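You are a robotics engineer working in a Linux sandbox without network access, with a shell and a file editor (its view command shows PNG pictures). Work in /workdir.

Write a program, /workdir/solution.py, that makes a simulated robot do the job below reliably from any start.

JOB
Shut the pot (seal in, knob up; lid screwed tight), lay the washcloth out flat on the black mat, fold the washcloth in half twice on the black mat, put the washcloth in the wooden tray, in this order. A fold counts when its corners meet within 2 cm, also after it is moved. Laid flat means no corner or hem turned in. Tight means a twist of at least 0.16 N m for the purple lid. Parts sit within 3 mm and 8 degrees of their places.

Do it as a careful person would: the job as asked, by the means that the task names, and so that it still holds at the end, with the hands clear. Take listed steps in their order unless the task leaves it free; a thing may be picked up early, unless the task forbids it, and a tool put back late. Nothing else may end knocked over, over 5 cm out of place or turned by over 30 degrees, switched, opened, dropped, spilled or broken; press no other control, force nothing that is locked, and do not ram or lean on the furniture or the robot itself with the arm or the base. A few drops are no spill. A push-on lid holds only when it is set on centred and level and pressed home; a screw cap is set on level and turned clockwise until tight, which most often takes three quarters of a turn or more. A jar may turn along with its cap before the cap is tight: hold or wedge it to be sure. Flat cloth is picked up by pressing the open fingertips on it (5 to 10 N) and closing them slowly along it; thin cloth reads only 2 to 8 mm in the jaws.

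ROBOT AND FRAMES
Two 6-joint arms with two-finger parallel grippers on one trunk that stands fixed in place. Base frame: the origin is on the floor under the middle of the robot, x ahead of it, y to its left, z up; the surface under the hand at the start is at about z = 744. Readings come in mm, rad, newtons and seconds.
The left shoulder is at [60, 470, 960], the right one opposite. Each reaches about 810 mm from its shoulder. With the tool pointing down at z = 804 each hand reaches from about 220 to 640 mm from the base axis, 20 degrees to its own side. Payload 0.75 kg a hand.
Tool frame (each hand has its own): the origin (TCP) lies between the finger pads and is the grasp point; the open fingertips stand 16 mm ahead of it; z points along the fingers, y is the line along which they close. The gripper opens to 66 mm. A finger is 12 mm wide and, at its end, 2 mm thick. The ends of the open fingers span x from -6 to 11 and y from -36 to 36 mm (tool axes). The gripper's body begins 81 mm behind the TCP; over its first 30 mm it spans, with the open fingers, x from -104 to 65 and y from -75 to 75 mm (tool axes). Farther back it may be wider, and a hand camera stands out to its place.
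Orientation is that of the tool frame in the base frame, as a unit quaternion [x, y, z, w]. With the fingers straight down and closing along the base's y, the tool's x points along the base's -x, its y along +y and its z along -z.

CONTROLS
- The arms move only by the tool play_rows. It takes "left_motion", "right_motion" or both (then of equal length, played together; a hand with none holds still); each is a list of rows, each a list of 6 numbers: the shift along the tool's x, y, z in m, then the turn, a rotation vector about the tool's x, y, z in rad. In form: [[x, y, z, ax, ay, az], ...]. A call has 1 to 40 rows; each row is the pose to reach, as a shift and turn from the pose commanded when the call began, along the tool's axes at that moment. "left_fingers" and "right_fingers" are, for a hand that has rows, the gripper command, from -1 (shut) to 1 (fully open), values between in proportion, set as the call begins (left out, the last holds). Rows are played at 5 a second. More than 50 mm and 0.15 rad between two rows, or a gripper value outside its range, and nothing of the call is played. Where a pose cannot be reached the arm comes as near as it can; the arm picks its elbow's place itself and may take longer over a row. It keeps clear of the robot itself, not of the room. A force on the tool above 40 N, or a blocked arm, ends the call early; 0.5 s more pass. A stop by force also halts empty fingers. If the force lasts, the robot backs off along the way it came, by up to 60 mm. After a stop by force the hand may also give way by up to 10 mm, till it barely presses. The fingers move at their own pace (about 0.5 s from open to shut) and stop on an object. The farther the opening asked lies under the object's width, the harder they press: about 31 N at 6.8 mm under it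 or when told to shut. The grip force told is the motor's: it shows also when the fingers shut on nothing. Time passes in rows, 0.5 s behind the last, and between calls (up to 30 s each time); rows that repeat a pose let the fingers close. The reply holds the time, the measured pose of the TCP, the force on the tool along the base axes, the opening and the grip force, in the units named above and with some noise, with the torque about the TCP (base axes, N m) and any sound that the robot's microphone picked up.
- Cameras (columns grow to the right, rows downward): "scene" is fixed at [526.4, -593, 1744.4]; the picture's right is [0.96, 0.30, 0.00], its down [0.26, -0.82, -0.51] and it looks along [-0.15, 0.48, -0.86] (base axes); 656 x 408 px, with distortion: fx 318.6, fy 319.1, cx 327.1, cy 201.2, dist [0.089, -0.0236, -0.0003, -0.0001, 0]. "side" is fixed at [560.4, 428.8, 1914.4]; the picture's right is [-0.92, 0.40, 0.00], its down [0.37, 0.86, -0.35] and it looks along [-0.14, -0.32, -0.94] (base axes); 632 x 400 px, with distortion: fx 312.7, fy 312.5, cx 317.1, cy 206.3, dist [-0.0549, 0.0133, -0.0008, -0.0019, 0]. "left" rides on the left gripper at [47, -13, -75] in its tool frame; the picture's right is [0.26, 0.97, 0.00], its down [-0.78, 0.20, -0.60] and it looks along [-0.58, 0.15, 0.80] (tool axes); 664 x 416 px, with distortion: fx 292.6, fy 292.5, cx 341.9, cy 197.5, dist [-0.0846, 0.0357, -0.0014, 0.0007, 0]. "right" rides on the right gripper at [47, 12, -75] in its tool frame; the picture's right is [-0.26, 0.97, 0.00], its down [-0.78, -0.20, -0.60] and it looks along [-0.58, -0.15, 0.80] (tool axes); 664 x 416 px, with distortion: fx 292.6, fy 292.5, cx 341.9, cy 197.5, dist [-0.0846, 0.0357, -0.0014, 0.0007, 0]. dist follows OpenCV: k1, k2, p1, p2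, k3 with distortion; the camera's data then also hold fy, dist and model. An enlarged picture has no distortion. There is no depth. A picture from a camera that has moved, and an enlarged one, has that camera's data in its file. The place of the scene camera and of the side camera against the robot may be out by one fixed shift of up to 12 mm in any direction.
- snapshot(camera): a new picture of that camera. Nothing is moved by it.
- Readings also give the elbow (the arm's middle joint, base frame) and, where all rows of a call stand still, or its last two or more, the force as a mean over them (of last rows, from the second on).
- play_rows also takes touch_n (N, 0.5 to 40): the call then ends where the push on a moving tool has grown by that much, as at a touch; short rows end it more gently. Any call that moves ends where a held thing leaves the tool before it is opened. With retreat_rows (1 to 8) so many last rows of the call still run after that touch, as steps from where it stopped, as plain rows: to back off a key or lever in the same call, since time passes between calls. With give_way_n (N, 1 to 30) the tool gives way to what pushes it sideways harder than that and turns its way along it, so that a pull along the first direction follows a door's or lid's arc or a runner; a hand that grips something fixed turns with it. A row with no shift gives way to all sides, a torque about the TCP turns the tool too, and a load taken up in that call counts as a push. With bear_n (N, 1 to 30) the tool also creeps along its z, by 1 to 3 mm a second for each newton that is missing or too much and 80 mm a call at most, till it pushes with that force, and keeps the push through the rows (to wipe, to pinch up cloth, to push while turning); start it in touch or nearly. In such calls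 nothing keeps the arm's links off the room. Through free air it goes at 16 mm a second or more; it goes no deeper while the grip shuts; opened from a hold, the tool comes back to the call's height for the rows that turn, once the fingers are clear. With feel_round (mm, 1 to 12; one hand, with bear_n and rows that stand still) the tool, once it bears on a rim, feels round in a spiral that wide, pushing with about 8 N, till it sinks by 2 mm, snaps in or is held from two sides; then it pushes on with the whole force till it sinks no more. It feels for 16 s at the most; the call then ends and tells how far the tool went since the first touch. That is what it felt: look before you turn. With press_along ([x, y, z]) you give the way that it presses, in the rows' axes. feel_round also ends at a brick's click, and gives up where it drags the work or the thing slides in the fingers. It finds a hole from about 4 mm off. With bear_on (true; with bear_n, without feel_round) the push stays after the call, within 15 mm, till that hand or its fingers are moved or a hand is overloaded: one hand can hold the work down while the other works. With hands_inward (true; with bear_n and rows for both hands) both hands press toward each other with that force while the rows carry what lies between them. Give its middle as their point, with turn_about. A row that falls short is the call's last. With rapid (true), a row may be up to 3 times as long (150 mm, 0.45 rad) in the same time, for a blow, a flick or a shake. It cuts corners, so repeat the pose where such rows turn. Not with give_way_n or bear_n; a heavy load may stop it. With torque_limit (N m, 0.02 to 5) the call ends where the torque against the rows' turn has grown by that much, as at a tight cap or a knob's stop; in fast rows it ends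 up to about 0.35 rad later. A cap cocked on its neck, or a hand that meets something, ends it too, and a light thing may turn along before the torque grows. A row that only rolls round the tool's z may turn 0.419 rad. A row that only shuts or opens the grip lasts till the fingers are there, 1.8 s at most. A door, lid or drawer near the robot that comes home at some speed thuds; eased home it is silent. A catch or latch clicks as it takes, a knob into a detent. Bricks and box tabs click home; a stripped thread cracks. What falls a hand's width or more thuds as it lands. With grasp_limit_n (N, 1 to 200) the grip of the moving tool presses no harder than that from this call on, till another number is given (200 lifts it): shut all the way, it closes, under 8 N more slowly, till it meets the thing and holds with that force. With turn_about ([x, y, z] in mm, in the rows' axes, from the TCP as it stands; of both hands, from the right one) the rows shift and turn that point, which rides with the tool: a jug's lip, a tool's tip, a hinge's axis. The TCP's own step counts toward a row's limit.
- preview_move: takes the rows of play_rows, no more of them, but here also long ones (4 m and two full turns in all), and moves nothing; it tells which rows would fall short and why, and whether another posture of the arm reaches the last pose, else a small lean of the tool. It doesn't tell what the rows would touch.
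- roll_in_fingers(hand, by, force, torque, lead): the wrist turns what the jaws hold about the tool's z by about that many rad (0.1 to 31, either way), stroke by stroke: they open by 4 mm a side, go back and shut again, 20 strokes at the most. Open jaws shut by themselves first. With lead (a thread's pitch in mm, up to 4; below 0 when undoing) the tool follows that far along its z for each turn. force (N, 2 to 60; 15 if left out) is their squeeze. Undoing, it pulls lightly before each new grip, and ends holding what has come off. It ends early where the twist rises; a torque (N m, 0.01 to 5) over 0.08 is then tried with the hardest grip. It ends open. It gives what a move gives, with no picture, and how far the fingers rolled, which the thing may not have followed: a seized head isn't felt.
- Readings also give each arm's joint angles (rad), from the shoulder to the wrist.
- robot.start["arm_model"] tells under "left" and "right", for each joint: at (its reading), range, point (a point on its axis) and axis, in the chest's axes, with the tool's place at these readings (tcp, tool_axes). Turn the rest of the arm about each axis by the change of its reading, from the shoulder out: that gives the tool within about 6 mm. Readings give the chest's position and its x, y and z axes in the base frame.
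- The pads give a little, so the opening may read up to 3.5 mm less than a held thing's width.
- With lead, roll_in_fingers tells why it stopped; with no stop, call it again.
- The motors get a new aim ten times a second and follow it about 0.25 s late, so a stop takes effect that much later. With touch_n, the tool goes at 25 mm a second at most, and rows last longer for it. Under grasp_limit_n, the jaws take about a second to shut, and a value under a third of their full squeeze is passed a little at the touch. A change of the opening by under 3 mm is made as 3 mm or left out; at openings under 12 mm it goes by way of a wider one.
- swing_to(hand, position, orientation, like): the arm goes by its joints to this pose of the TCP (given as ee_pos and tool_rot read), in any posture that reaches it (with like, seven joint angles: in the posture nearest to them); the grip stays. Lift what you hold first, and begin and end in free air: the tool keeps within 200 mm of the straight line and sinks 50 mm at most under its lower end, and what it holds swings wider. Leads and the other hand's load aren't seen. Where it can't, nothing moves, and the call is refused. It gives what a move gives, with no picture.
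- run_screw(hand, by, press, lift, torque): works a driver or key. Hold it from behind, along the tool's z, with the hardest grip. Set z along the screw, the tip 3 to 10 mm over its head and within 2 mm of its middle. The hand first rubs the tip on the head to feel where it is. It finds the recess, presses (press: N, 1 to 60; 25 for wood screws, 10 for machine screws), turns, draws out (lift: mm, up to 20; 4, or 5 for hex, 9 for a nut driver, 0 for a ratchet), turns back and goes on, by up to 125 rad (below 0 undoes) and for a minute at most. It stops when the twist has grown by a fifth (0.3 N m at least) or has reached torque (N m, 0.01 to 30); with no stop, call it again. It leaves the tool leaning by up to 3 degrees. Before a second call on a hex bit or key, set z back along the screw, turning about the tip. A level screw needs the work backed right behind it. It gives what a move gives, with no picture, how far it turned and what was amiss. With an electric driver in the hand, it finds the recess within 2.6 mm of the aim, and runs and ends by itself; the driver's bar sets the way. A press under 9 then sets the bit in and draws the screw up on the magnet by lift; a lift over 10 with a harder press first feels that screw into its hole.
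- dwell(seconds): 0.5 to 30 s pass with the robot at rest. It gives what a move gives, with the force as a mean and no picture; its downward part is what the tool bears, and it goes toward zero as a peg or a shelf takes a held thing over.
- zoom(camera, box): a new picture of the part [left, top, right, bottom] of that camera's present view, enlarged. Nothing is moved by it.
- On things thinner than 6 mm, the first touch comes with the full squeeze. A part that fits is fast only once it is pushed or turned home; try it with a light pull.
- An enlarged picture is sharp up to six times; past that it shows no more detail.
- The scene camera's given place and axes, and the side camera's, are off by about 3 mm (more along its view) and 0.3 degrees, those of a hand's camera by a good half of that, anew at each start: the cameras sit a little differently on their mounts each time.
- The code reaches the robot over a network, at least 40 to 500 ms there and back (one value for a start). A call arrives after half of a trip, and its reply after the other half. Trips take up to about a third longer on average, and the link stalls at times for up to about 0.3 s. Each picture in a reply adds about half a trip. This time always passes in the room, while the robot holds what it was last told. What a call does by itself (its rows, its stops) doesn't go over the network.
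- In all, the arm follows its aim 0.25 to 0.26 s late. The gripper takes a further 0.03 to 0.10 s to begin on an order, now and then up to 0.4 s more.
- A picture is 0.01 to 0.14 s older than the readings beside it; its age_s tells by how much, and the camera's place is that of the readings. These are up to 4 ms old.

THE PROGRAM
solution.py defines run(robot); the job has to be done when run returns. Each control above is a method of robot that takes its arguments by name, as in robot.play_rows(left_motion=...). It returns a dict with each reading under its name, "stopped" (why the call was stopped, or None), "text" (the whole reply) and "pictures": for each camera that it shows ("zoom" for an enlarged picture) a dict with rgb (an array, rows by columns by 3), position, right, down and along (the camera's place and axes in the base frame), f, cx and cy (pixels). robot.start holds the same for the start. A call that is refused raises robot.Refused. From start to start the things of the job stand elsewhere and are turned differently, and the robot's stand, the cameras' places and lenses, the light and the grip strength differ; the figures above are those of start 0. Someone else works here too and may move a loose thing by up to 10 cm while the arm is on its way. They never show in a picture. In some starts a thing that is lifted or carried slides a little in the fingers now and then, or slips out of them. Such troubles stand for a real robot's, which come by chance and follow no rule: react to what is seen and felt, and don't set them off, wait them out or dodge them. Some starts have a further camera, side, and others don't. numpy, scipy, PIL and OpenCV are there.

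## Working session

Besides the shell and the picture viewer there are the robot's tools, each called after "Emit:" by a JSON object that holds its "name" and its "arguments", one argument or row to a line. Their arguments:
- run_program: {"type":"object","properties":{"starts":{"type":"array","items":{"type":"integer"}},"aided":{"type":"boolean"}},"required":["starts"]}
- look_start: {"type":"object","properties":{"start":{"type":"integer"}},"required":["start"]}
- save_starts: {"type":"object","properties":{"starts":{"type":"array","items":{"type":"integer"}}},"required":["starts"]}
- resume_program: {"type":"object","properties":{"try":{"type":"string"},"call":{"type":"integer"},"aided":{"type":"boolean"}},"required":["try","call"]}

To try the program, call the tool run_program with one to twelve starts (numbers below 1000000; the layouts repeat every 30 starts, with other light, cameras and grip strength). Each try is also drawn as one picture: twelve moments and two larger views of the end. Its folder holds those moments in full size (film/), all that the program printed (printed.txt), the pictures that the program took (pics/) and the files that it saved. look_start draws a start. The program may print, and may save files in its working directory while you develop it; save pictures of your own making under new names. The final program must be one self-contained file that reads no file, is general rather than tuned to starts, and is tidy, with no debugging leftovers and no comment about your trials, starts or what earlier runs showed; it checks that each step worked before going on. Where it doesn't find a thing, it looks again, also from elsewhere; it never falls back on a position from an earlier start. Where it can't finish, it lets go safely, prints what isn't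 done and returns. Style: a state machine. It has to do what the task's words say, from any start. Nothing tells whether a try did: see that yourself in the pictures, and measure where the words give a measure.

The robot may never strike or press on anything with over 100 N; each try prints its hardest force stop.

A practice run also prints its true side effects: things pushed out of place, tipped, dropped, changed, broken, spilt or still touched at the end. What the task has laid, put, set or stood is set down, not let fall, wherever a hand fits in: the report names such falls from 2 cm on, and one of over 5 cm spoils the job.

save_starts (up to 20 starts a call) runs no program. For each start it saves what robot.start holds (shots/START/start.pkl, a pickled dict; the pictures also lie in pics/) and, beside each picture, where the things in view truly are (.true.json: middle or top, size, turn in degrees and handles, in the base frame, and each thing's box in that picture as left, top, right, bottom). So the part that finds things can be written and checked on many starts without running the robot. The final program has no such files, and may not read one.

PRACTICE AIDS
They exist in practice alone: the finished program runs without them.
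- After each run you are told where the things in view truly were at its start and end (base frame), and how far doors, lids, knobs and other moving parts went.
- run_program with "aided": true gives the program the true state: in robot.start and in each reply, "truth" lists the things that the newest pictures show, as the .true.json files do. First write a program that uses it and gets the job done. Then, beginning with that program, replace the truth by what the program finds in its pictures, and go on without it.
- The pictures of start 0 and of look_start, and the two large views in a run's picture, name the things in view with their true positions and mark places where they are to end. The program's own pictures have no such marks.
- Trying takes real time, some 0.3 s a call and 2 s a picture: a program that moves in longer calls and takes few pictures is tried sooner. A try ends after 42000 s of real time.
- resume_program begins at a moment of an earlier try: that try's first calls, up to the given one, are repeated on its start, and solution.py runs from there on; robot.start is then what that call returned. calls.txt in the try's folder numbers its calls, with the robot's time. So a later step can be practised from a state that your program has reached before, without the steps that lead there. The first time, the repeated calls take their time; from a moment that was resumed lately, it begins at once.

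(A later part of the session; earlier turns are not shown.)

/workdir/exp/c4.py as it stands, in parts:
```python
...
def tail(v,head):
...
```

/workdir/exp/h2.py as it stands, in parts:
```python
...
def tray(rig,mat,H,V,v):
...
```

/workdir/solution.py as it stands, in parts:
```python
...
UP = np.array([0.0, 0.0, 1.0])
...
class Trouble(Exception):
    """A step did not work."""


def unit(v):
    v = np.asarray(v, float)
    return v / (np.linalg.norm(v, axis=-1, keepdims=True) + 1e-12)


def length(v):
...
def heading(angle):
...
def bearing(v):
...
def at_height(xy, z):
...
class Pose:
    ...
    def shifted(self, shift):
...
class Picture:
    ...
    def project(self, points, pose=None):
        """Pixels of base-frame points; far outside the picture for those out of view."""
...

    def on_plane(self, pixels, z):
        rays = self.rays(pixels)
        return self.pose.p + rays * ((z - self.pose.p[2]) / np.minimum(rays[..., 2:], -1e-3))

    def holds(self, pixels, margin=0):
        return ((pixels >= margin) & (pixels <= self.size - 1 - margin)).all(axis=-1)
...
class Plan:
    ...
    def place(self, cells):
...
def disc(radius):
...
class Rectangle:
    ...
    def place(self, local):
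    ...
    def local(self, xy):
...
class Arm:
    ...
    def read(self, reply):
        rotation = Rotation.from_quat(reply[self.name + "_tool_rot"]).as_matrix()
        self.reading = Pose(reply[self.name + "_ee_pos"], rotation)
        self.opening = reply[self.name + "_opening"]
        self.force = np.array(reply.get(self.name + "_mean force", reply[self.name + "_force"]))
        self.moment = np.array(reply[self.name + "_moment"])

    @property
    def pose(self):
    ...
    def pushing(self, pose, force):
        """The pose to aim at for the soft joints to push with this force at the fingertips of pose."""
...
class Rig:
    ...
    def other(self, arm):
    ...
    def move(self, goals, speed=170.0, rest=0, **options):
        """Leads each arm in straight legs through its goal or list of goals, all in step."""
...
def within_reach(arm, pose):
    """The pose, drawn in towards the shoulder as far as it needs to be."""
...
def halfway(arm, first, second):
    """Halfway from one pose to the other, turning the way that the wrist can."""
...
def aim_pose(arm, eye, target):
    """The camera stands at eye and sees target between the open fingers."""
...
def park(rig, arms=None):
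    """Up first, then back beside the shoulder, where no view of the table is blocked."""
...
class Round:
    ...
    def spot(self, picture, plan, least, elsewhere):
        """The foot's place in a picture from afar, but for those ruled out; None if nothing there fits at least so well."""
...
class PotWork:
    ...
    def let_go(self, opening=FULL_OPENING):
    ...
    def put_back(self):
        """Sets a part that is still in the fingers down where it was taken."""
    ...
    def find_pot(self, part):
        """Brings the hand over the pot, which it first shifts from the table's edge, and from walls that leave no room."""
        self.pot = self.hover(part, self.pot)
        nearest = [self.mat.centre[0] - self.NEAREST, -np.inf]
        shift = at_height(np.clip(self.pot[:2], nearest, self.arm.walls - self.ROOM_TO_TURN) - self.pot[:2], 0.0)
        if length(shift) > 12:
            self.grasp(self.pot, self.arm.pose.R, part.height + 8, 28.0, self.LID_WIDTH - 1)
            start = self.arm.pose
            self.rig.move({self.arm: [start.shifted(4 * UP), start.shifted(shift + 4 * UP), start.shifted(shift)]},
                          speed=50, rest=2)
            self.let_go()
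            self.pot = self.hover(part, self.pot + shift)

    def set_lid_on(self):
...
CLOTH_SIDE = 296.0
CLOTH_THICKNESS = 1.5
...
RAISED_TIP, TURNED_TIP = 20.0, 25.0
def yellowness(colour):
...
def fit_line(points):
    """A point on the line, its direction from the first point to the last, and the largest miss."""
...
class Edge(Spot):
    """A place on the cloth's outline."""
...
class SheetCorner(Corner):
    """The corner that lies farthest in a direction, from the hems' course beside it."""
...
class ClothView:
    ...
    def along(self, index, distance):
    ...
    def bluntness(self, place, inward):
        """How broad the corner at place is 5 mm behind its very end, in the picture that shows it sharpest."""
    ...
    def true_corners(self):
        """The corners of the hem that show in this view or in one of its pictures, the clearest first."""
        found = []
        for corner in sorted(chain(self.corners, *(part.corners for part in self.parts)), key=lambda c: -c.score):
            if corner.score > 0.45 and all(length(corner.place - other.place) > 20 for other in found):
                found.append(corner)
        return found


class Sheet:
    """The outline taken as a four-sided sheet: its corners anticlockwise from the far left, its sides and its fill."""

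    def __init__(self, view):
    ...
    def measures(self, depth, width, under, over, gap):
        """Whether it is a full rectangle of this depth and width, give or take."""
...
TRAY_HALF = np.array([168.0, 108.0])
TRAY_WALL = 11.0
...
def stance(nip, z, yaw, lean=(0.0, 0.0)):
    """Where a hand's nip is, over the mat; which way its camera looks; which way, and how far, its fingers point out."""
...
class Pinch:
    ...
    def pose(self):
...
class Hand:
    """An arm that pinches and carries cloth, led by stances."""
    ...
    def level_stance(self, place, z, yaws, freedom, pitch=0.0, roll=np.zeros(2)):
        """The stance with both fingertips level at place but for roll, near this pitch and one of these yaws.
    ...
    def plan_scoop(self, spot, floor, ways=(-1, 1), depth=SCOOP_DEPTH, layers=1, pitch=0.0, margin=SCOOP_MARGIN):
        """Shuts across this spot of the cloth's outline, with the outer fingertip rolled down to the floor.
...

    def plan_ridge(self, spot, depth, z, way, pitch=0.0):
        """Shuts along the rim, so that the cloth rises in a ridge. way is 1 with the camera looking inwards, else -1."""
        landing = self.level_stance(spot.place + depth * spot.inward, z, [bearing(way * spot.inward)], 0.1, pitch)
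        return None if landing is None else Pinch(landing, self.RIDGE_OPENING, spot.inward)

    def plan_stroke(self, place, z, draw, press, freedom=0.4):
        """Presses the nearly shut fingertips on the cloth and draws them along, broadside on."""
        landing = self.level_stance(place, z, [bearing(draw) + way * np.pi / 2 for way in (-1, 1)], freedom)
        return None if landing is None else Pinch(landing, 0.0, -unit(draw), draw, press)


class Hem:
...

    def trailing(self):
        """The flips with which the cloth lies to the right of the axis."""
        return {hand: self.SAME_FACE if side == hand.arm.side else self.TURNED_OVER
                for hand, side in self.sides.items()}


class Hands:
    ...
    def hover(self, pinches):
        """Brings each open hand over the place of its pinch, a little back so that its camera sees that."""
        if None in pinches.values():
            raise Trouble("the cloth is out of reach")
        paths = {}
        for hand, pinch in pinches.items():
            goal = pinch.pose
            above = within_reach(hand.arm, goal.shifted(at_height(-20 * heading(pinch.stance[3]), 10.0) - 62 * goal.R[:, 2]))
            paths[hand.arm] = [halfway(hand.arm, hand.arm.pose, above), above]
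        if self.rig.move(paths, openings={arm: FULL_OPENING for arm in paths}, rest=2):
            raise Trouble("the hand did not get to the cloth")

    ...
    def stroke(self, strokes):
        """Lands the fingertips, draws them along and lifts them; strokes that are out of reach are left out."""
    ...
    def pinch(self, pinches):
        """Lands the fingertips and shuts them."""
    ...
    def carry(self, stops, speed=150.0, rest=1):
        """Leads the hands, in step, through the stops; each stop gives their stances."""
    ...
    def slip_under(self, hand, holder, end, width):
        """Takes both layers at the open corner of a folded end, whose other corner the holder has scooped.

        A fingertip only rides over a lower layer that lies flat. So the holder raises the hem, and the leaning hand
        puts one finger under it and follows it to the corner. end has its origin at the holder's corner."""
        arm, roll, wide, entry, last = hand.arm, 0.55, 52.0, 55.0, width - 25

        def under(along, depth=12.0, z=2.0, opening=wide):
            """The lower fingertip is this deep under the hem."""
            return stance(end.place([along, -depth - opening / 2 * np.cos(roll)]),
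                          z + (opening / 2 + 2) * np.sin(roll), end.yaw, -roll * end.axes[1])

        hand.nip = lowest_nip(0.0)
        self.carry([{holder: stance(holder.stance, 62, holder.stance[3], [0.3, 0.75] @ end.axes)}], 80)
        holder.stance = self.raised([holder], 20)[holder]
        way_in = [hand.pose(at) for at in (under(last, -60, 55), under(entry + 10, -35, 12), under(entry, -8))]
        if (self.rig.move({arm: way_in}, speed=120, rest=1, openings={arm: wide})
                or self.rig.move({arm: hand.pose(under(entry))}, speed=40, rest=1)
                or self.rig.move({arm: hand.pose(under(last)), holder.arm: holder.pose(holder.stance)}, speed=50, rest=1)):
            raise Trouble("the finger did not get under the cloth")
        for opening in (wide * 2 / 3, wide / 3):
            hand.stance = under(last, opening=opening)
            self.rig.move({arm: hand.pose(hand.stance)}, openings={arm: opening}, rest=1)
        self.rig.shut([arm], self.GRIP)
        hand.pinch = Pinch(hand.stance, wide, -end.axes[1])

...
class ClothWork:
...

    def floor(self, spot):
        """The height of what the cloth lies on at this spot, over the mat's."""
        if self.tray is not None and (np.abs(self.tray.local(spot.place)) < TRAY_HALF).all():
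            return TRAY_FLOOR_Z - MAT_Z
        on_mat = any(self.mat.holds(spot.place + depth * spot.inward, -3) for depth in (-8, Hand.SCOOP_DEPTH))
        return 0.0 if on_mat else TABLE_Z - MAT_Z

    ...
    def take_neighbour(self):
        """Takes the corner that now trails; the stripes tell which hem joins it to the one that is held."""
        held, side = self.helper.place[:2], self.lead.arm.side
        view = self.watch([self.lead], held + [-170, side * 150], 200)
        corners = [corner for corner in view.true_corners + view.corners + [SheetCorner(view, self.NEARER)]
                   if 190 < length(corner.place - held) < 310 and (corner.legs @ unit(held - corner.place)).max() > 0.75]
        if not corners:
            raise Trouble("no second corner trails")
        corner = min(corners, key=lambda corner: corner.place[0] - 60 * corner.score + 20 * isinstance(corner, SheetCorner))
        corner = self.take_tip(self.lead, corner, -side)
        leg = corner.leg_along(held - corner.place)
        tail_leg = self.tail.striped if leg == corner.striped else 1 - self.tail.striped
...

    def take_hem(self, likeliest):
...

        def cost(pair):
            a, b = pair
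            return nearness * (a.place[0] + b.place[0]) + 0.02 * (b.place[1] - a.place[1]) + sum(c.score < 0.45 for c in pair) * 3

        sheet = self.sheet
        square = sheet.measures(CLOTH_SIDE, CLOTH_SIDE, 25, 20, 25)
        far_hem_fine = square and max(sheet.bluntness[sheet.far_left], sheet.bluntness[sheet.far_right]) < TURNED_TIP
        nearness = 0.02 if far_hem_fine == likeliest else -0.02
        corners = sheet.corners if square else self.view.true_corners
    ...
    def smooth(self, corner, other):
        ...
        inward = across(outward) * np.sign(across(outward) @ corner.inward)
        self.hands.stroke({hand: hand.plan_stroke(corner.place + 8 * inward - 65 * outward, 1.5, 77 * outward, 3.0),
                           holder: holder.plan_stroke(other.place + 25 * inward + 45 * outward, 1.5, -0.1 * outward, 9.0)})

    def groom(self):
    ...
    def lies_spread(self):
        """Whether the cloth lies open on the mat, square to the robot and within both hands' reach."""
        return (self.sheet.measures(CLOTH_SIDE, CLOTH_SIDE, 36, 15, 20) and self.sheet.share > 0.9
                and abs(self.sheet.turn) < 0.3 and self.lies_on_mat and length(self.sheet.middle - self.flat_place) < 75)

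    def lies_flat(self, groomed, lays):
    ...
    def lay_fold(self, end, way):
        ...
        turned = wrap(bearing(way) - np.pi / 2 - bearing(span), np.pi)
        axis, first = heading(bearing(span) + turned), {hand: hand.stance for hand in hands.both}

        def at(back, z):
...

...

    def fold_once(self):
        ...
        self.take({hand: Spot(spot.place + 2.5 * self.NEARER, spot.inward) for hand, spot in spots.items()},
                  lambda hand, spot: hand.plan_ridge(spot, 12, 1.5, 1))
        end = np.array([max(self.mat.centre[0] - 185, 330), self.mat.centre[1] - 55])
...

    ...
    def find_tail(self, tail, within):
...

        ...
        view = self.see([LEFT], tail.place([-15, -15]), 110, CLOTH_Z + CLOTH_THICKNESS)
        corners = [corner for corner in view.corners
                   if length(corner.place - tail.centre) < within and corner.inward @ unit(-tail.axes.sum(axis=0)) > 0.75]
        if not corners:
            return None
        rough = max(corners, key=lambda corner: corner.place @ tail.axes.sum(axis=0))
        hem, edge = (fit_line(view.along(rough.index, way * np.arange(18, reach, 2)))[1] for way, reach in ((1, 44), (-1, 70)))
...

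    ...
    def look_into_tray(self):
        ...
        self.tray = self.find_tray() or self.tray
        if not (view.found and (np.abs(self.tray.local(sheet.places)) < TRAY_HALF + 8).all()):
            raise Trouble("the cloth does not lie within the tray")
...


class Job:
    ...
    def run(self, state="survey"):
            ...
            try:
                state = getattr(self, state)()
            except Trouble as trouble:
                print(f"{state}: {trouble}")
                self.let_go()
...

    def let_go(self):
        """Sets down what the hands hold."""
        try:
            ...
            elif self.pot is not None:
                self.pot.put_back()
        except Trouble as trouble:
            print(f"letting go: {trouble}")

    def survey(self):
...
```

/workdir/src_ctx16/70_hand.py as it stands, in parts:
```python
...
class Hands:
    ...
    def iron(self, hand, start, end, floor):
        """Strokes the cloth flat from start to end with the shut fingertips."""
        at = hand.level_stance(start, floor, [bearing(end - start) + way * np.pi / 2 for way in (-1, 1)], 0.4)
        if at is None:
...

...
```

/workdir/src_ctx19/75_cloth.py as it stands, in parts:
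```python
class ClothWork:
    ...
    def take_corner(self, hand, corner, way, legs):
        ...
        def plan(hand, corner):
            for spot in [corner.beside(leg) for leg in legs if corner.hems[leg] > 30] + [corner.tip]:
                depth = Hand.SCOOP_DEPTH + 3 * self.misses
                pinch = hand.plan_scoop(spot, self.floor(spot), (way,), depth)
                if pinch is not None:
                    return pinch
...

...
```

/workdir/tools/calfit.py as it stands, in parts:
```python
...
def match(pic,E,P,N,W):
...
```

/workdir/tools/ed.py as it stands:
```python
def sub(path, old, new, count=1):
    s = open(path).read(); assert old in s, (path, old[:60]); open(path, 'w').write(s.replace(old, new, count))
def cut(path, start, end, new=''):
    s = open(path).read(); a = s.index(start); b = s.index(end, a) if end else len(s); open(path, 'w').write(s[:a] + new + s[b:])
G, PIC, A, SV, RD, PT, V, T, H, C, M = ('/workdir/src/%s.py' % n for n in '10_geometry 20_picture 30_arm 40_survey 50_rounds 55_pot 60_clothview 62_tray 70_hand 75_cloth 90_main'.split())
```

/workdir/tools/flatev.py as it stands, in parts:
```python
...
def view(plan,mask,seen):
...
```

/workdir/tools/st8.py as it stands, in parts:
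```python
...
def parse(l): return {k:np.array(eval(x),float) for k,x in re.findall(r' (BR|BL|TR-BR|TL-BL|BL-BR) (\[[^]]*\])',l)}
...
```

```bash
cd /workdir && grep -l Traceback runs/1[89]*/log.txt runs/2*/log.txt | tr '\n' ' '; for f in src/[1-9]*.py; do grep -v '# DEV$' $f | awk -v f=$f 'length>120{print substr(f,5,2)": "$0}'; done; grep -n "^\s*#" solution.py
```

```text
runs/181_start48/log.txt runs/182_start62/log.txt runs/182_start63/log.txt runs/182_start65/log.txt runs/182_start68/log.txt runs/182_start70/log.txt runs/182_start74/log.txt runs/182_start76/log.txt runs/182_start77/log.txt runs/182_start78/log.txt runs/182_start85/log.txt runs/185_start43/log.txt runs/186_start43/log.txt runs/207_start99/log.txt runs/208_start99/log.txt runs/212_start99/log.txt 20:         normals *= np.sign(((picture.project(points + at_height(outward, 0.0)) - pixels) * normals).sum(axis=1))[:, None]
50:         """The foot within reach, and within rise in height, at which the circles lie best on edges; how well they do."""
50:             score += (found[..., 0] * (nx * nx - ny * ny) + found[..., 1] * 2 * nx * ny).mean(axis=1) / len(self.circles)
50:         """The foot's place in a picture from afar, but for those ruled out; None if nothing there fits at least so well."""
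55:     SEARCH = ((-110, 330), (-200, 290), (-110, 520), (-110, 140), (90, 330), (90, 520), (90, 140), (-200, 420), (-110, -40))
55:         """The hand's axes that keep it clear of the walls, and the fingers clear of what the picture shows; None if none do."""
55:         """Brings the hand over the pot, which it first shifts from the table's edge, and from walls that leave no room."""
60:     yellow = cv2.morphologyEx(np.uint8((yellowness(colour) > 0.62) & (green > 0.11) & (light > -1.25)), cv2.MORPH_OPEN, disc(2 / step))
60:         """The tip of a folded cloth's top layer, from where its first stripe ends. corner's axes point out of the cloth."""
60:         self.bluntness = {corner: view.bluntness(corner.place, unit(self.middle - corner.place)) for corner in self.corners}
70:     """Where a hand's nip is, over the mat; which way its camera looks; which way, and how far, its fingers point out."""
70:         """The hand presses on its fingertips and draws them along; while it shuts them, it moves on inwards by follow."""
70:         """Shuts along the rim, so that the cloth rises in a ridge. way is 1 with the camera looking inwards, else -1."""
70:             above = within_reach(hand.arm, goal.shifted(at_height(-20 * heading(pinch.stance[3]), 10.0) - 62 * goal.R[:, 2]))
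70:             approach[arm] = [halfway(arm, arm.pose, above), above, arm.pushing(goal, 12 * UP), arm.pushing(goal, 5 * UP)]
70:             self.rig.move(goals, speed=30, rest=3, touching=True, openings=dict.fromkeys(goals, 0), grasp_limit_n=self.GRIP)
70:         """Opens the fingers and lifts them off the cloth; then opens them wide, so that no fold stays wedged in them."""
70:                 or self.rig.move({arm: hand.pose(under(last)), holder.arm: holder.pose(holder.stance)}, speed=50, rest=1)):
75:         by_wall = self.tray is not None and -24 < (np.abs(self.tray.local(spot.place)) - TRAY_HALF).max() < TRAY_WALL + 28
75:                     choices.append((400 + 50 * corner.score + distance, Edge(corner.view, corner.index + way * distance // 2)))
75:         self.rig.move({eye: aim_pose(eye, eye.shoulder + [230, side * 40, -10], hand.place - 260 * UP)}, speed=200, rest=2)
75:         ends = [corner for corner in view.true_corners + view.corners + [SheetCorner(view, unit(self.tail_place - head))]
75:                    if 190 < length(corner.place - held) < 310 and (corner.legs @ unit(held - corner.place)).max() > 0.75]
75:         corner = min(corners, key=lambda corner: corner.place[0] - 60 * corner.score + 20 * isinstance(corner, SheetCorner))
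75:             return hand.plan_scoop(spot, self.floor(spot), (turn_of_hand,), Hand.SCOOP_DEPTH + 3 * self.misses, pitch=lean_apart)
75:             return nearness * (a.place[0] + b.place[0]) + 0.02 * (b.place[1] - a.place[1]) + sum(c.score < 0.45 for c in pair) * 3
75:                            holder: holder.plan_stroke(other.place + 25 * inward + 45 * outward, 1.5, -0.1 * outward, 9.0)})
75:         for hand, near, far in ((self.left, sheet.near_left, sheet.far_left), (self.right, sheet.near_right, sheet.far_right)):
75:                 and abs(self.sheet.turn) < 0.3 and self.lies_on_mat and length(self.sheet.middle - self.flat_place) < 75)
75:         return (sheet.measures(CLOTH_SIDE / 2, CLOTH_SIDE, 13 + leeway, 10 + leeway, 12 + leeway) and abs(sheet.turn) < 0.3
75:             return {hand: stance(end - back * way + hand.arm.side * length(span) / 2 * axis, z, start[3] + turned, start[4:])
75:                    if length(corner.place - tail.centre) < within and corner.inward @ unit(-tail.axes.sum(axis=0)) > 0.75]
75:         hem, edge = (fit_line(view.along(rough.index, way * np.arange(18, reach, 2)))[1] for way, reach in ((1, 44), (-1, 70)))
75:         hands.carry([{hand: first + np.r_[-distance * spot.inward, z, 0, 0, 0]} for distance, z in ((5, 15), (40, 42))], 80)
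318:    # Joint offsets, sag, shoulder shift, link lengths, and the camera mount's turn and shift.
320:    # How far the wrist may be from the shoulder, and the elbow behind it.
686:# Places from the mat's middle (y to the arm's own side), height, yaw and tilt in degrees.
803:    # Where to look, from the mat's middle.
805:    # From the TCP to where the camera sees the pot past a held part.
810:    # The pot is to stand this far from the walls, and at most this much nearer to the robot than the mat's middle.
1043:# The bluntness from which on a corner's tip stands up, and from which on it is turned in.
1365:    # The inner fingertip lands this far inside the hem: any deeper, and the hem is pinched double and stays creased.
1368:    # Between fingertips any closer together, the cloth is too stiff to buckle.
1631:    # The hands aim this far beyond the lower half's corner, since the corner that they hold falls short of them.
1633:    # How far apart the corners of a fold may lie.
2113:    # For each state: how often it may be entered, and the state to go on with after trouble in it.
```

```bash
cd /workdir && cp -r src src_ctx25b && PYTHONPATH=tools python3 - <<'E'
from ed import *
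sub(PIC,'''    def on_plane(self, pixels, z):
        rays = self.rays(pixels)
        return self.pose.p + rays * ((z - self.pose.p[2]) / np.minimum(rays[..., 2:], -1e-3))

''','')
sub(PIC,'''        normals *= np.sign(((picture.project(points + at_height(outward, 0.0)) - pixels) * normals).sum(axis=1))[:, None]
''','''        outside = picture.project(points + at_height(outward, 0.0))
        normals *= np.sign(((outside - pixels) * normals).sum(axis=1))[:, None]
''')
sub(RD,'"""The foot within reach, and within rise in height, at which the circles lie best on edges; how well they do."""',
 '"""The foot within reach, and within rise in height, at which the circles lie best on edges; and how well."""')
sub(RD,'''            score += (found[..., 0] * (nx * nx - ny * ny) + found[..., 1] * 2 * nx * ny).mean(axis=1) / len(self.circles)
''','''            agreement = found[..., 0] * (nx * nx - ny * ny) + found[..., 1] * 2 * nx * ny
            score += agreement.mean(axis=1) / len(self.circles)
''')
sub(RD,'"""The foot\'s place in a picture from afar, but for those ruled out; None if nothing there fits at least so well."""',
 '"""The foot\'s place in a picture from afar, but for those ruled out; None if nothing fits at least so well."""')
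sub(PT,'''(90, 330), (90, 520), (90, 140), (-200, 420), (-110, -40))''','''(90, 330), (90, 520), (90, 140),
              (-200, 420), (-110, -40))''')
sub(PT,'''"""The hand's axes that keep it clear of the walls, and the fingers clear of what the picture shows; None if none do."""''',
 '''"""Axes that keep the hand clear of the walls, and the fingers of what the picture shows; None if none do."""''')
sub(PT,'''"""Brings the hand over the pot, which it first shifts from the table's edge, and from walls that leave no room."""''',
 '''"""Brings the hand over the pot; first shifts it from the table's edge and from walls that leave no room."""''')
sub(V,'''    yellow = cv2.morphologyEx(np.uint8((yellowness(colour) > 0.62) & (green > 0.11) & (light > -1.25)), cv2.MORPH_OPEN, disc(2 / step))
''','''    yellow = np.uint8((yellowness(colour) > 0.62) & (green > 0.11) & (light > -1.25))
    yellow = cv2.morphologyEx(yellow, cv2.MORPH_OPEN, disc(2 / step))
''')
sub(V,'''"""The tip of a folded cloth's top layer, from where its first stripe ends. corner's axes point out of the cloth."""''',
 '''"""The tip of a folded cloth's top layer, from where its first stripe ends. corner's axes point outwards."""''')
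sub(V,'''        self.bluntness = {corner: view.bluntness(corner.place, unit(self.middle - corner.place)) for corner in self.corners}
''','''        self.bluntness = {corner: view.bluntness(corner.place, unit(self.middle - corner.place))
                          for corner in self.corners}
''')
sub(H,'''"""Where a hand's nip is, over the mat; which way its camera looks; which way, and how far, its fingers point out."""''',
 '''"""Where a hand's nip is, over the mat; which way its camera looks; which way and how far its fingers lean."""''')
sub(H,'"""The hand presses on its fingertips and draws them along; while it shuts them, it moves on inwards by follow."""',
 '"""The hand presses on its fingertips and draws them along; while they shut, it moves inwards by follow."""')
sub(H,'''    def plan_ridge(self, spot, depth, z, way, pitch=0.0):
        """Shuts along the rim, so that the cloth rises in a ridge. way is 1 with the camera looking inwards, else -1."""
        landing = self.level_stance(spot.place + depth * spot.inward, z, [bearing(way * spot.inward)], 0.1, pitch)
''','''    def plan_ridge(self, spot):
        """Shuts along the rim, just inside this spot, so that the cloth rises in a ridge."""
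        landing = self.level_stance(spot.place + 12 * spot.inward, CLOTH_THICKNESS, [bearing(spot.inward)], 0.1)
''')
sub(C,'''                  lambda hand, spot: hand.plan_ridge(spot, 12, 1.5, 1))''','''                  Hand.plan_ridge)''')
sub(H,"def plan_stroke(self, place, z, draw, press, freedom=0.4):","def plan_stroke(self, place, z, draw, press):")
sub(H,"for way in (-1, 1)], freedom)","for way in (-1, 1)], 0.4)")
sub(H,'''            goal = pinch.pose
            above = within_reach(hand.arm, goal.shifted(at_height(-20 * heading(pinch.stance[3]), 10.0) - 62 * goal.R[:, 2]))
''','''            back = at_height(-20 * heading(pinch.stance[3]), 10.0) - 62 * pinch.pose.R[:, 2]
            above = within_reach(hand.arm, pinch.pose.shifted(back))
''')
sub(H,'''            approach[arm] = [halfway(arm, arm.pose, above), above, arm.pushing(goal, 12 * UP), arm.pushing(goal, 5 * UP)]
''','''            approach[arm] = [halfway(arm, arm.pose, above), above] + [arm.pushing(goal, pull * UP) for pull in (12, 5)]
''')
sub(H,'''            self.rig.move(goals, speed=30, rest=3, touching=True, openings=dict.fromkeys(goals, 0), grasp_limit_n=self.GRIP)
''','''            self.rig.move(goals, speed=30, rest=3, touching=True,
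                          openings=dict.fromkeys(goals, 0), grasp_limit_n=self.GRIP)
''')
sub(H,'"""Opens the fingers and lifts them off the cloth; then opens them wide, so that no fold stays wedged in them."""',
 '"""Opens the fingers and lifts them off the cloth; then opens them wide, so that no fold stays wedged."""')
sub(H,'''        if (self.rig.move({arm: way_in}, speed=120''','''        to_corner = {arm: hand.pose(under(last)), holder.arm: holder.pose(holder.stance)}
        if (self.rig.move({arm: way_in}, speed=120''')
sub(H,"self.rig.move({arm: hand.pose(under(last)), holder.arm: holder.pose(holder.stance)}, speed=50, rest=1)","self.rig.move(to_corner, speed=50, rest=1)")
sub(C,'''        by_wall = self.tray is not None and -24 < (np.abs(self.tray.local(spot.place)) - TRAY_HALF).max() < TRAY_WALL + 28
        return not by_wall and length(spot.place - self.pot[:2]) > 75
''','''        return not -24 < self.outside_tray(spot.place) < TRAY_WALL + 28 and length(spot.place - self.pot[:2]) > 75
''')
sub(C,'''    def floor(self, spot):''','''    def outside_tray(self, places):
        """How far the farthest of these places lies beyond the edge of the tray's floor."""
        return np.inf if self.tray is None else (np.abs(self.tray.local(places)) - TRAY_HALF).max()

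    def floor(self, spot):''')
sub(C,"if self.tray is not None and (np.abs(self.tray.local(spot.place)) < TRAY_HALF).all():","if self.outside_tray(spot.place) < 0:")
sub(C,"if not (view.found and (np.abs(self.tray.local(sheet.places)) < TRAY_HALF + 8).all()):","if not view.found or self.outside_tray(sheet.places) > 8:")
sub(C,'''                    choices.append((400 + 50 * corner.score + distance, Edge(corner.view, corner.index + way * distance // 2)))
''','''                    edge = Edge(corner.view, corner.index + way * distance // 2)
                    choices.append((400 + 50 * corner.score + distance, edge))
''')
sub(C,'''        self.rig.move({eye: aim_pose(eye, eye.shoulder + [230, side * 40, -10], hand.place - 260 * UP)}, speed=200, rest=2)
''','''        viewpoint = aim_pose(eye, eye.shoulder + [230, side * 40, -10], hand.place - 260 * UP)
        self.rig.move({eye: viewpoint}, speed=200, rest=2)
''')
sub(C,'''        ends = [corner for corner in view.true_corners + view.corners + [SheetCorner(view, unit(self.tail_place - head))]
                if length(corner.place - head) > np.linalg.norm(view.outline - head, axis=1).max() - 20]
''','''        farthest = np.linalg.norm(view.outline - head, axis=1).max()
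        ends = [corner for corner in view.likely_corners(unit(self.tail_place - head))
                if length(corner.place - head) > farthest - 20]
''')
sub(C,'''        corners = [corner for corner in view.true_corners + view.corners + [SheetCorner(view, self.NEARER)]
                   if 190 < length(corner.place - held) < 310 and (corner.legs @ unit(held - corner.place)).max() > 0.75]
''','''        corners = [corner for corner in view.likely_corners(self.NEARER) if 190 < length(corner.place - held) < 310
                   and (corner.legs @ unit(held - corner.place)).max() > 0.75]
''')
sub(V,'''                found.append(corner)
        return found
''','''                found.append(corner)
        return found

    def likely_corners(self, direction):
        """All that may be a corner: true corners, other bends, and the outline's far end in this direction."""
        return self.true_corners + self.corners + [SheetCorner(self, direction)]
''')
sub(C,"min(corners, key=lambda corner: corner.place[0] - 60 * corner.score + 20 * isinstance(corner, SheetCorner))","min(corners, key=lambda c: c.place[0] - 60 * c.score + 20 * isinstance(c, SheetCorner))")
sub(C,'''            return hand.plan_scoop(spot, self.floor(spot), (turn_of_hand,), Hand.SCOOP_DEPTH + 3 * self.misses, pitch=lean_apart)
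''','''            depth = Hand.SCOOP_DEPTH + 3 * self.misses
            return hand.plan_scoop(spot, self.floor(spot), (turn_of_hand,), depth, pitch=lean_apart)
''')
sub(C,'''            a, b = pair
            return nearness * (a.place[0] + b.place[0]) + 0.02 * (b.place[1] - a.place[1]) + sum(c.score < 0.45 for c in pair) * 3
''','''            (left_x, left_y), (right_x, right_y) = (corner.place for corner in pair)
            doubtful = sum(corner.score < TRUE_CORNER for corner in pair)
            return nearness * (left_x + right_x) + 0.02 * (right_y - left_y) + 3 * doubtful
''')
sub(V,"            if corner.score > 0.45 and all(","            if corner.score > TRUE_CORNER and all(")
sub(V,'''# The bluntness from''','''# The score from which on a bend of the outline is a corner of the hem.
TRUE_CORNER = 0.45
# The bluntness from''')
sub(C,'''        self.hands.stroke({hand: hand.plan_stroke(corner.place + 8 * inward - 65 * outward, 1.5, 77 * outward, 3.0),
                           holder: holder.plan_stroke(other.place + 25 * inward + 45 * outward, 1.5, -0.1 * outward, 9.0)})
''','''        stroke = hand.plan_stroke(corner.place + 8 * inward - 65 * outward, 1.5, 77 * outward, 3.0)
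        hold = holder.plan_stroke(other.place + 25 * inward + 45 * outward, 1.5, -0.1 * outward, 9.0)
        self.hands.stroke({hand: stroke, holder: hold})
''')
sub(C,"        for hand, near, far in ((self.left, sheet.near_left, sheet.far_left), (self.right, sheet.near_right, sheet.far_right)):",
"        for hand, near, far in zip(hands.both, (sheet.near_left, sheet.near_right), (sheet.far_left, sheet.far_right)):")
sub(C,'''        return (self.sheet.measures(CLOTH_SIDE, CLOTH_SIDE, 36, 15, 20) and self.sheet.share > 0.9
                and abs(self.sheet.turn) < 0.3 and self.lies_on_mat and length(self.sheet.middle - self.flat_place) < 75)
''','''        sheet = self.sheet
        return (sheet.measures(CLOTH_SIDE, CLOTH_SIDE, 36, 15, 20) and sheet.share > 0.9 and abs(sheet.turn) < 0.3
                and self.lies_on_mat and length(sheet.middle - self.flat_place) < 75)
''')
sub(C,'''        return (sheet.measures(CLOTH_SIDE / 2, CLOTH_SIDE, 13 + leeway, 10 + leeway, 12 + leeway) and abs(sheet.turn) < 0.3
                and max(sheet.bluntness[sheet.far_left], sheet.bluntness[sheet.far_right]) < TURNED_TIP + leeway)
''','''        bluntness = max(sheet.bluntness[sheet.far_left], sheet.bluntness[sheet.far_right])
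        return (sheet.measures(CLOTH_SIDE / 2, CLOTH_SIDE, 13 + leeway, 10 + leeway, 12 + leeway)
                and abs(sheet.turn) < 0.3 and bluntness < TURNED_TIP + leeway)
''')
sub(C,'''        axis, first = heading(bearing(span) + turned), {hand: hand.stance for hand in hands.both}
''','''        half = length(span) / 2 * heading(bearing(span) + turned)
        first = {hand: hand.stance for hand in hands.both}
''')
sub(C,"hand.arm.side * length(span) / 2 * axis, z","hand.arm.side * half, z")
sub(C,'''        corners = [corner for corner in view.corners
                   if length(corner.place - tail.centre) < within and corner.inward @ unit(-tail.axes.sum(axis=0)) > 0.75]
''','''        outward = unit(tail.axes.sum(axis=0))
        corners = [corner for corner in view.corners
                   if length(corner.place - tail.centre) < within and corner.inward @ outward < -0.75]
''')
sub(C,"corner.place @ tail.axes.sum(axis=0))","corner.place @ outward)")
sub(C,'''        hem, edge = (fit_line(view.along(rough.index, way * np.arange(18, reach, 2)))[1] for way, reach in ((1, 44), (-1, 70)))
''','''        hem, edge = (fit_line(view.along(rough.index, run))[1] for run in (np.arange(18, 44, 2), -np.arange(18, 70, 2)))
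''')
sub(C,'''        hands.carry([{hand: first + np.r_[-distance * spot.inward, z, 0, 0, 0]} for distance, z in ((5, 15), (40, 42))], 80)
''','''        hands.carry([{hand: first + np.r_[-out * spot.inward, z, 0, 0, 0]} for out, z in ((5, 15), (40, 42))], 80)
''')
sub(A,'''        self.moment = np.array(reply[self.name + "_moment"])
''','''        self.moment = np.array(reply[self.name + "_moment"])  # DEV
''')
sub(M,'''            except Trouble as trouble:
                print(f"{state}: {trouble}")''','''            except SETBACKS as trouble:
                print(f"{state}: {trouble}")''')
sub(M,'''        self.let_go()
        park(self.rig)
        left =''','''        self.let_go(withdraw=True)
        left =''')
sub(M,'''    def let_go(self):
        """Sets down what the hands hold."""''','''    def let_go(self, withdraw=False):
        """Sets down what the hands hold, and with withdraw takes them clear of the table."""''')
sub(M,'''                self.pot.put_back()
        except Trouble as trouble:''','''                self.pot.put_back()
            if withdraw:
                park(self.rig)
        except SETBACKS as trouble:''')
sub(G,'''    """A step did not work."""
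''','''    """A step did not work."""


# What ends a step: trouble, or a picture with too little in it to reckon with.
SETBACKS = (Trouble, ValueError, IndexError, cv2.error)
''')
E
./build; awk 'length>120{print NR": "$0}' solution.py; python3 - <<'E'
import re
s=open('/workdir/solution.py').read().split('\n')
for i,l in enumerate(s):
    if re.match(r'(def|class) ',l):
        j=i
        while s[j-1].startswith(('#','@')): j-=1
        if not (s[j-1]=='' and s[j-2]=='' and s[j-3]!=''): print('blank before',i+1,l)
    if l.rstrip()!=l: print('trailing',i+1)
    if l=='' and s[i-1]=='' and s[i-2]=='': print('3 blanks',i+1)
print(repr(s[-4:]))
E
grep -n "other(" solution.py; grep -n -i "start [0-9]\|trial\|run [0-9]\|todo\|debug" solution.py
```

```text
2315 solution.py
['', 'def run(robot):', '    Job(robot).run()', '']
494:    def other(self, arm):
```

```bash
cd /workdir && PYTHONPATH=tools python3 - <<'E'
from ed import *
sub(A,'''    def other(self, arm):
        return self.right if arm is self.left else self.left

''','')
E
./build; cat > tools/lint.py <<'E'
import ast,collections,re,builtins
src=open('/workdir/solution.py').read(); t=ast.parse(src)
attrs={n.attr for n in ast.walk(t) if isinstance(n,ast.Attribute) and isinstance(n.ctx,ast.Load)}
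names={n.id for n in ast.walk(t) if isinstance(n,ast.Name) and isinstance(n.ctx,ast.Load)}
strs={n.value for n in ast.walk(t) if isinstance(n,ast.Constant) and isinstance(n.value,str)}
def stores(b): return [n.id for s in b if isinstance(s,ast.Assign) for x in s.targets for n in ast.walk(x) if isinstance(n,ast.Name)]+[s.name for s in b if isinstance(s,(ast.FunctionDef,ast.ClassDef))]
print('unused globals',[n for n in stores(t.body) if n not in names])
for c in t.body:
    if isinstance(c,ast.ClassDef):
        u=[n for n in stores(c.body) if n not in attrs|strs and not n.startswith('__')]
        if u: print('unused in',c.name,u)
print('attr never read:',{n.attr for n in ast.walk(t) if isinstance(n,ast.Attribute) and isinstance(n.ctx,ast.Store)}-attrs)
calls=collections.defaultdict(list)
for n in ast.walk(t):
    if isinstance(n,ast.Call): calls[getattr(n.func,'attr',getattr(n.func,'id',None))].append(n)
defs=set()
for n in ast.walk(t):
    if isinstance(n,(ast.FunctionDef,ast.ClassDef,ast.ExceptHandler)): defs.add(n.name)
    if isinstance(n,ast.Name) and isinstance(n.ctx,ast.Store): defs.add(n.id)
    if isinstance(n,ast.arg): defs.add(n.arg)
    if isinstance(n,ast.alias): defs.add(n.asname or n.name)
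    if isinstance(n,ast.FunctionDef):
        f=n; st={n.id for n in ast.walk(f) if isinstance(n,ast.Name) and isinstance(n.ctx,ast.Store)}|{a.arg for a in f.args.args}
        ld={n.id for n in ast.walk(f) if isinstance(n,ast.Name) and isinstance(n.ctx,ast.Load)}
        if st-ld-{'_','self'}: print('unused local',f.name,st-ld-{'_','self'})
        args=[a.arg for a in f.args.args if a.arg!='self']
        for k in range(len(args)-len(f.args.defaults),len(args)):
            if calls[f.name] and not any(len(c.args)>k or any(w.arg in (args[k],None) for w in c.keywords) for c in calls[f.name]): print('default never overridden',f.name,args[k])
print('undefined',names-defs-set(dir(builtins)),'long',[i+1 for i,l in enumerate(src.split('\n')) if len(l)>120])
E
python3 tools/lint.py; ./mk 'peek=1,checkpoints=1,keep=0'
```

```text
2312 solution.py
unused globals []
unused in Hand ['SCOOP_MARGIN']
attr never read: set()
default never overridden outline per_side
default never overridden shut rows
default never overridden __init__ draw
default never overridden __init__ press
default never overridden run state
undefined set() long []
```

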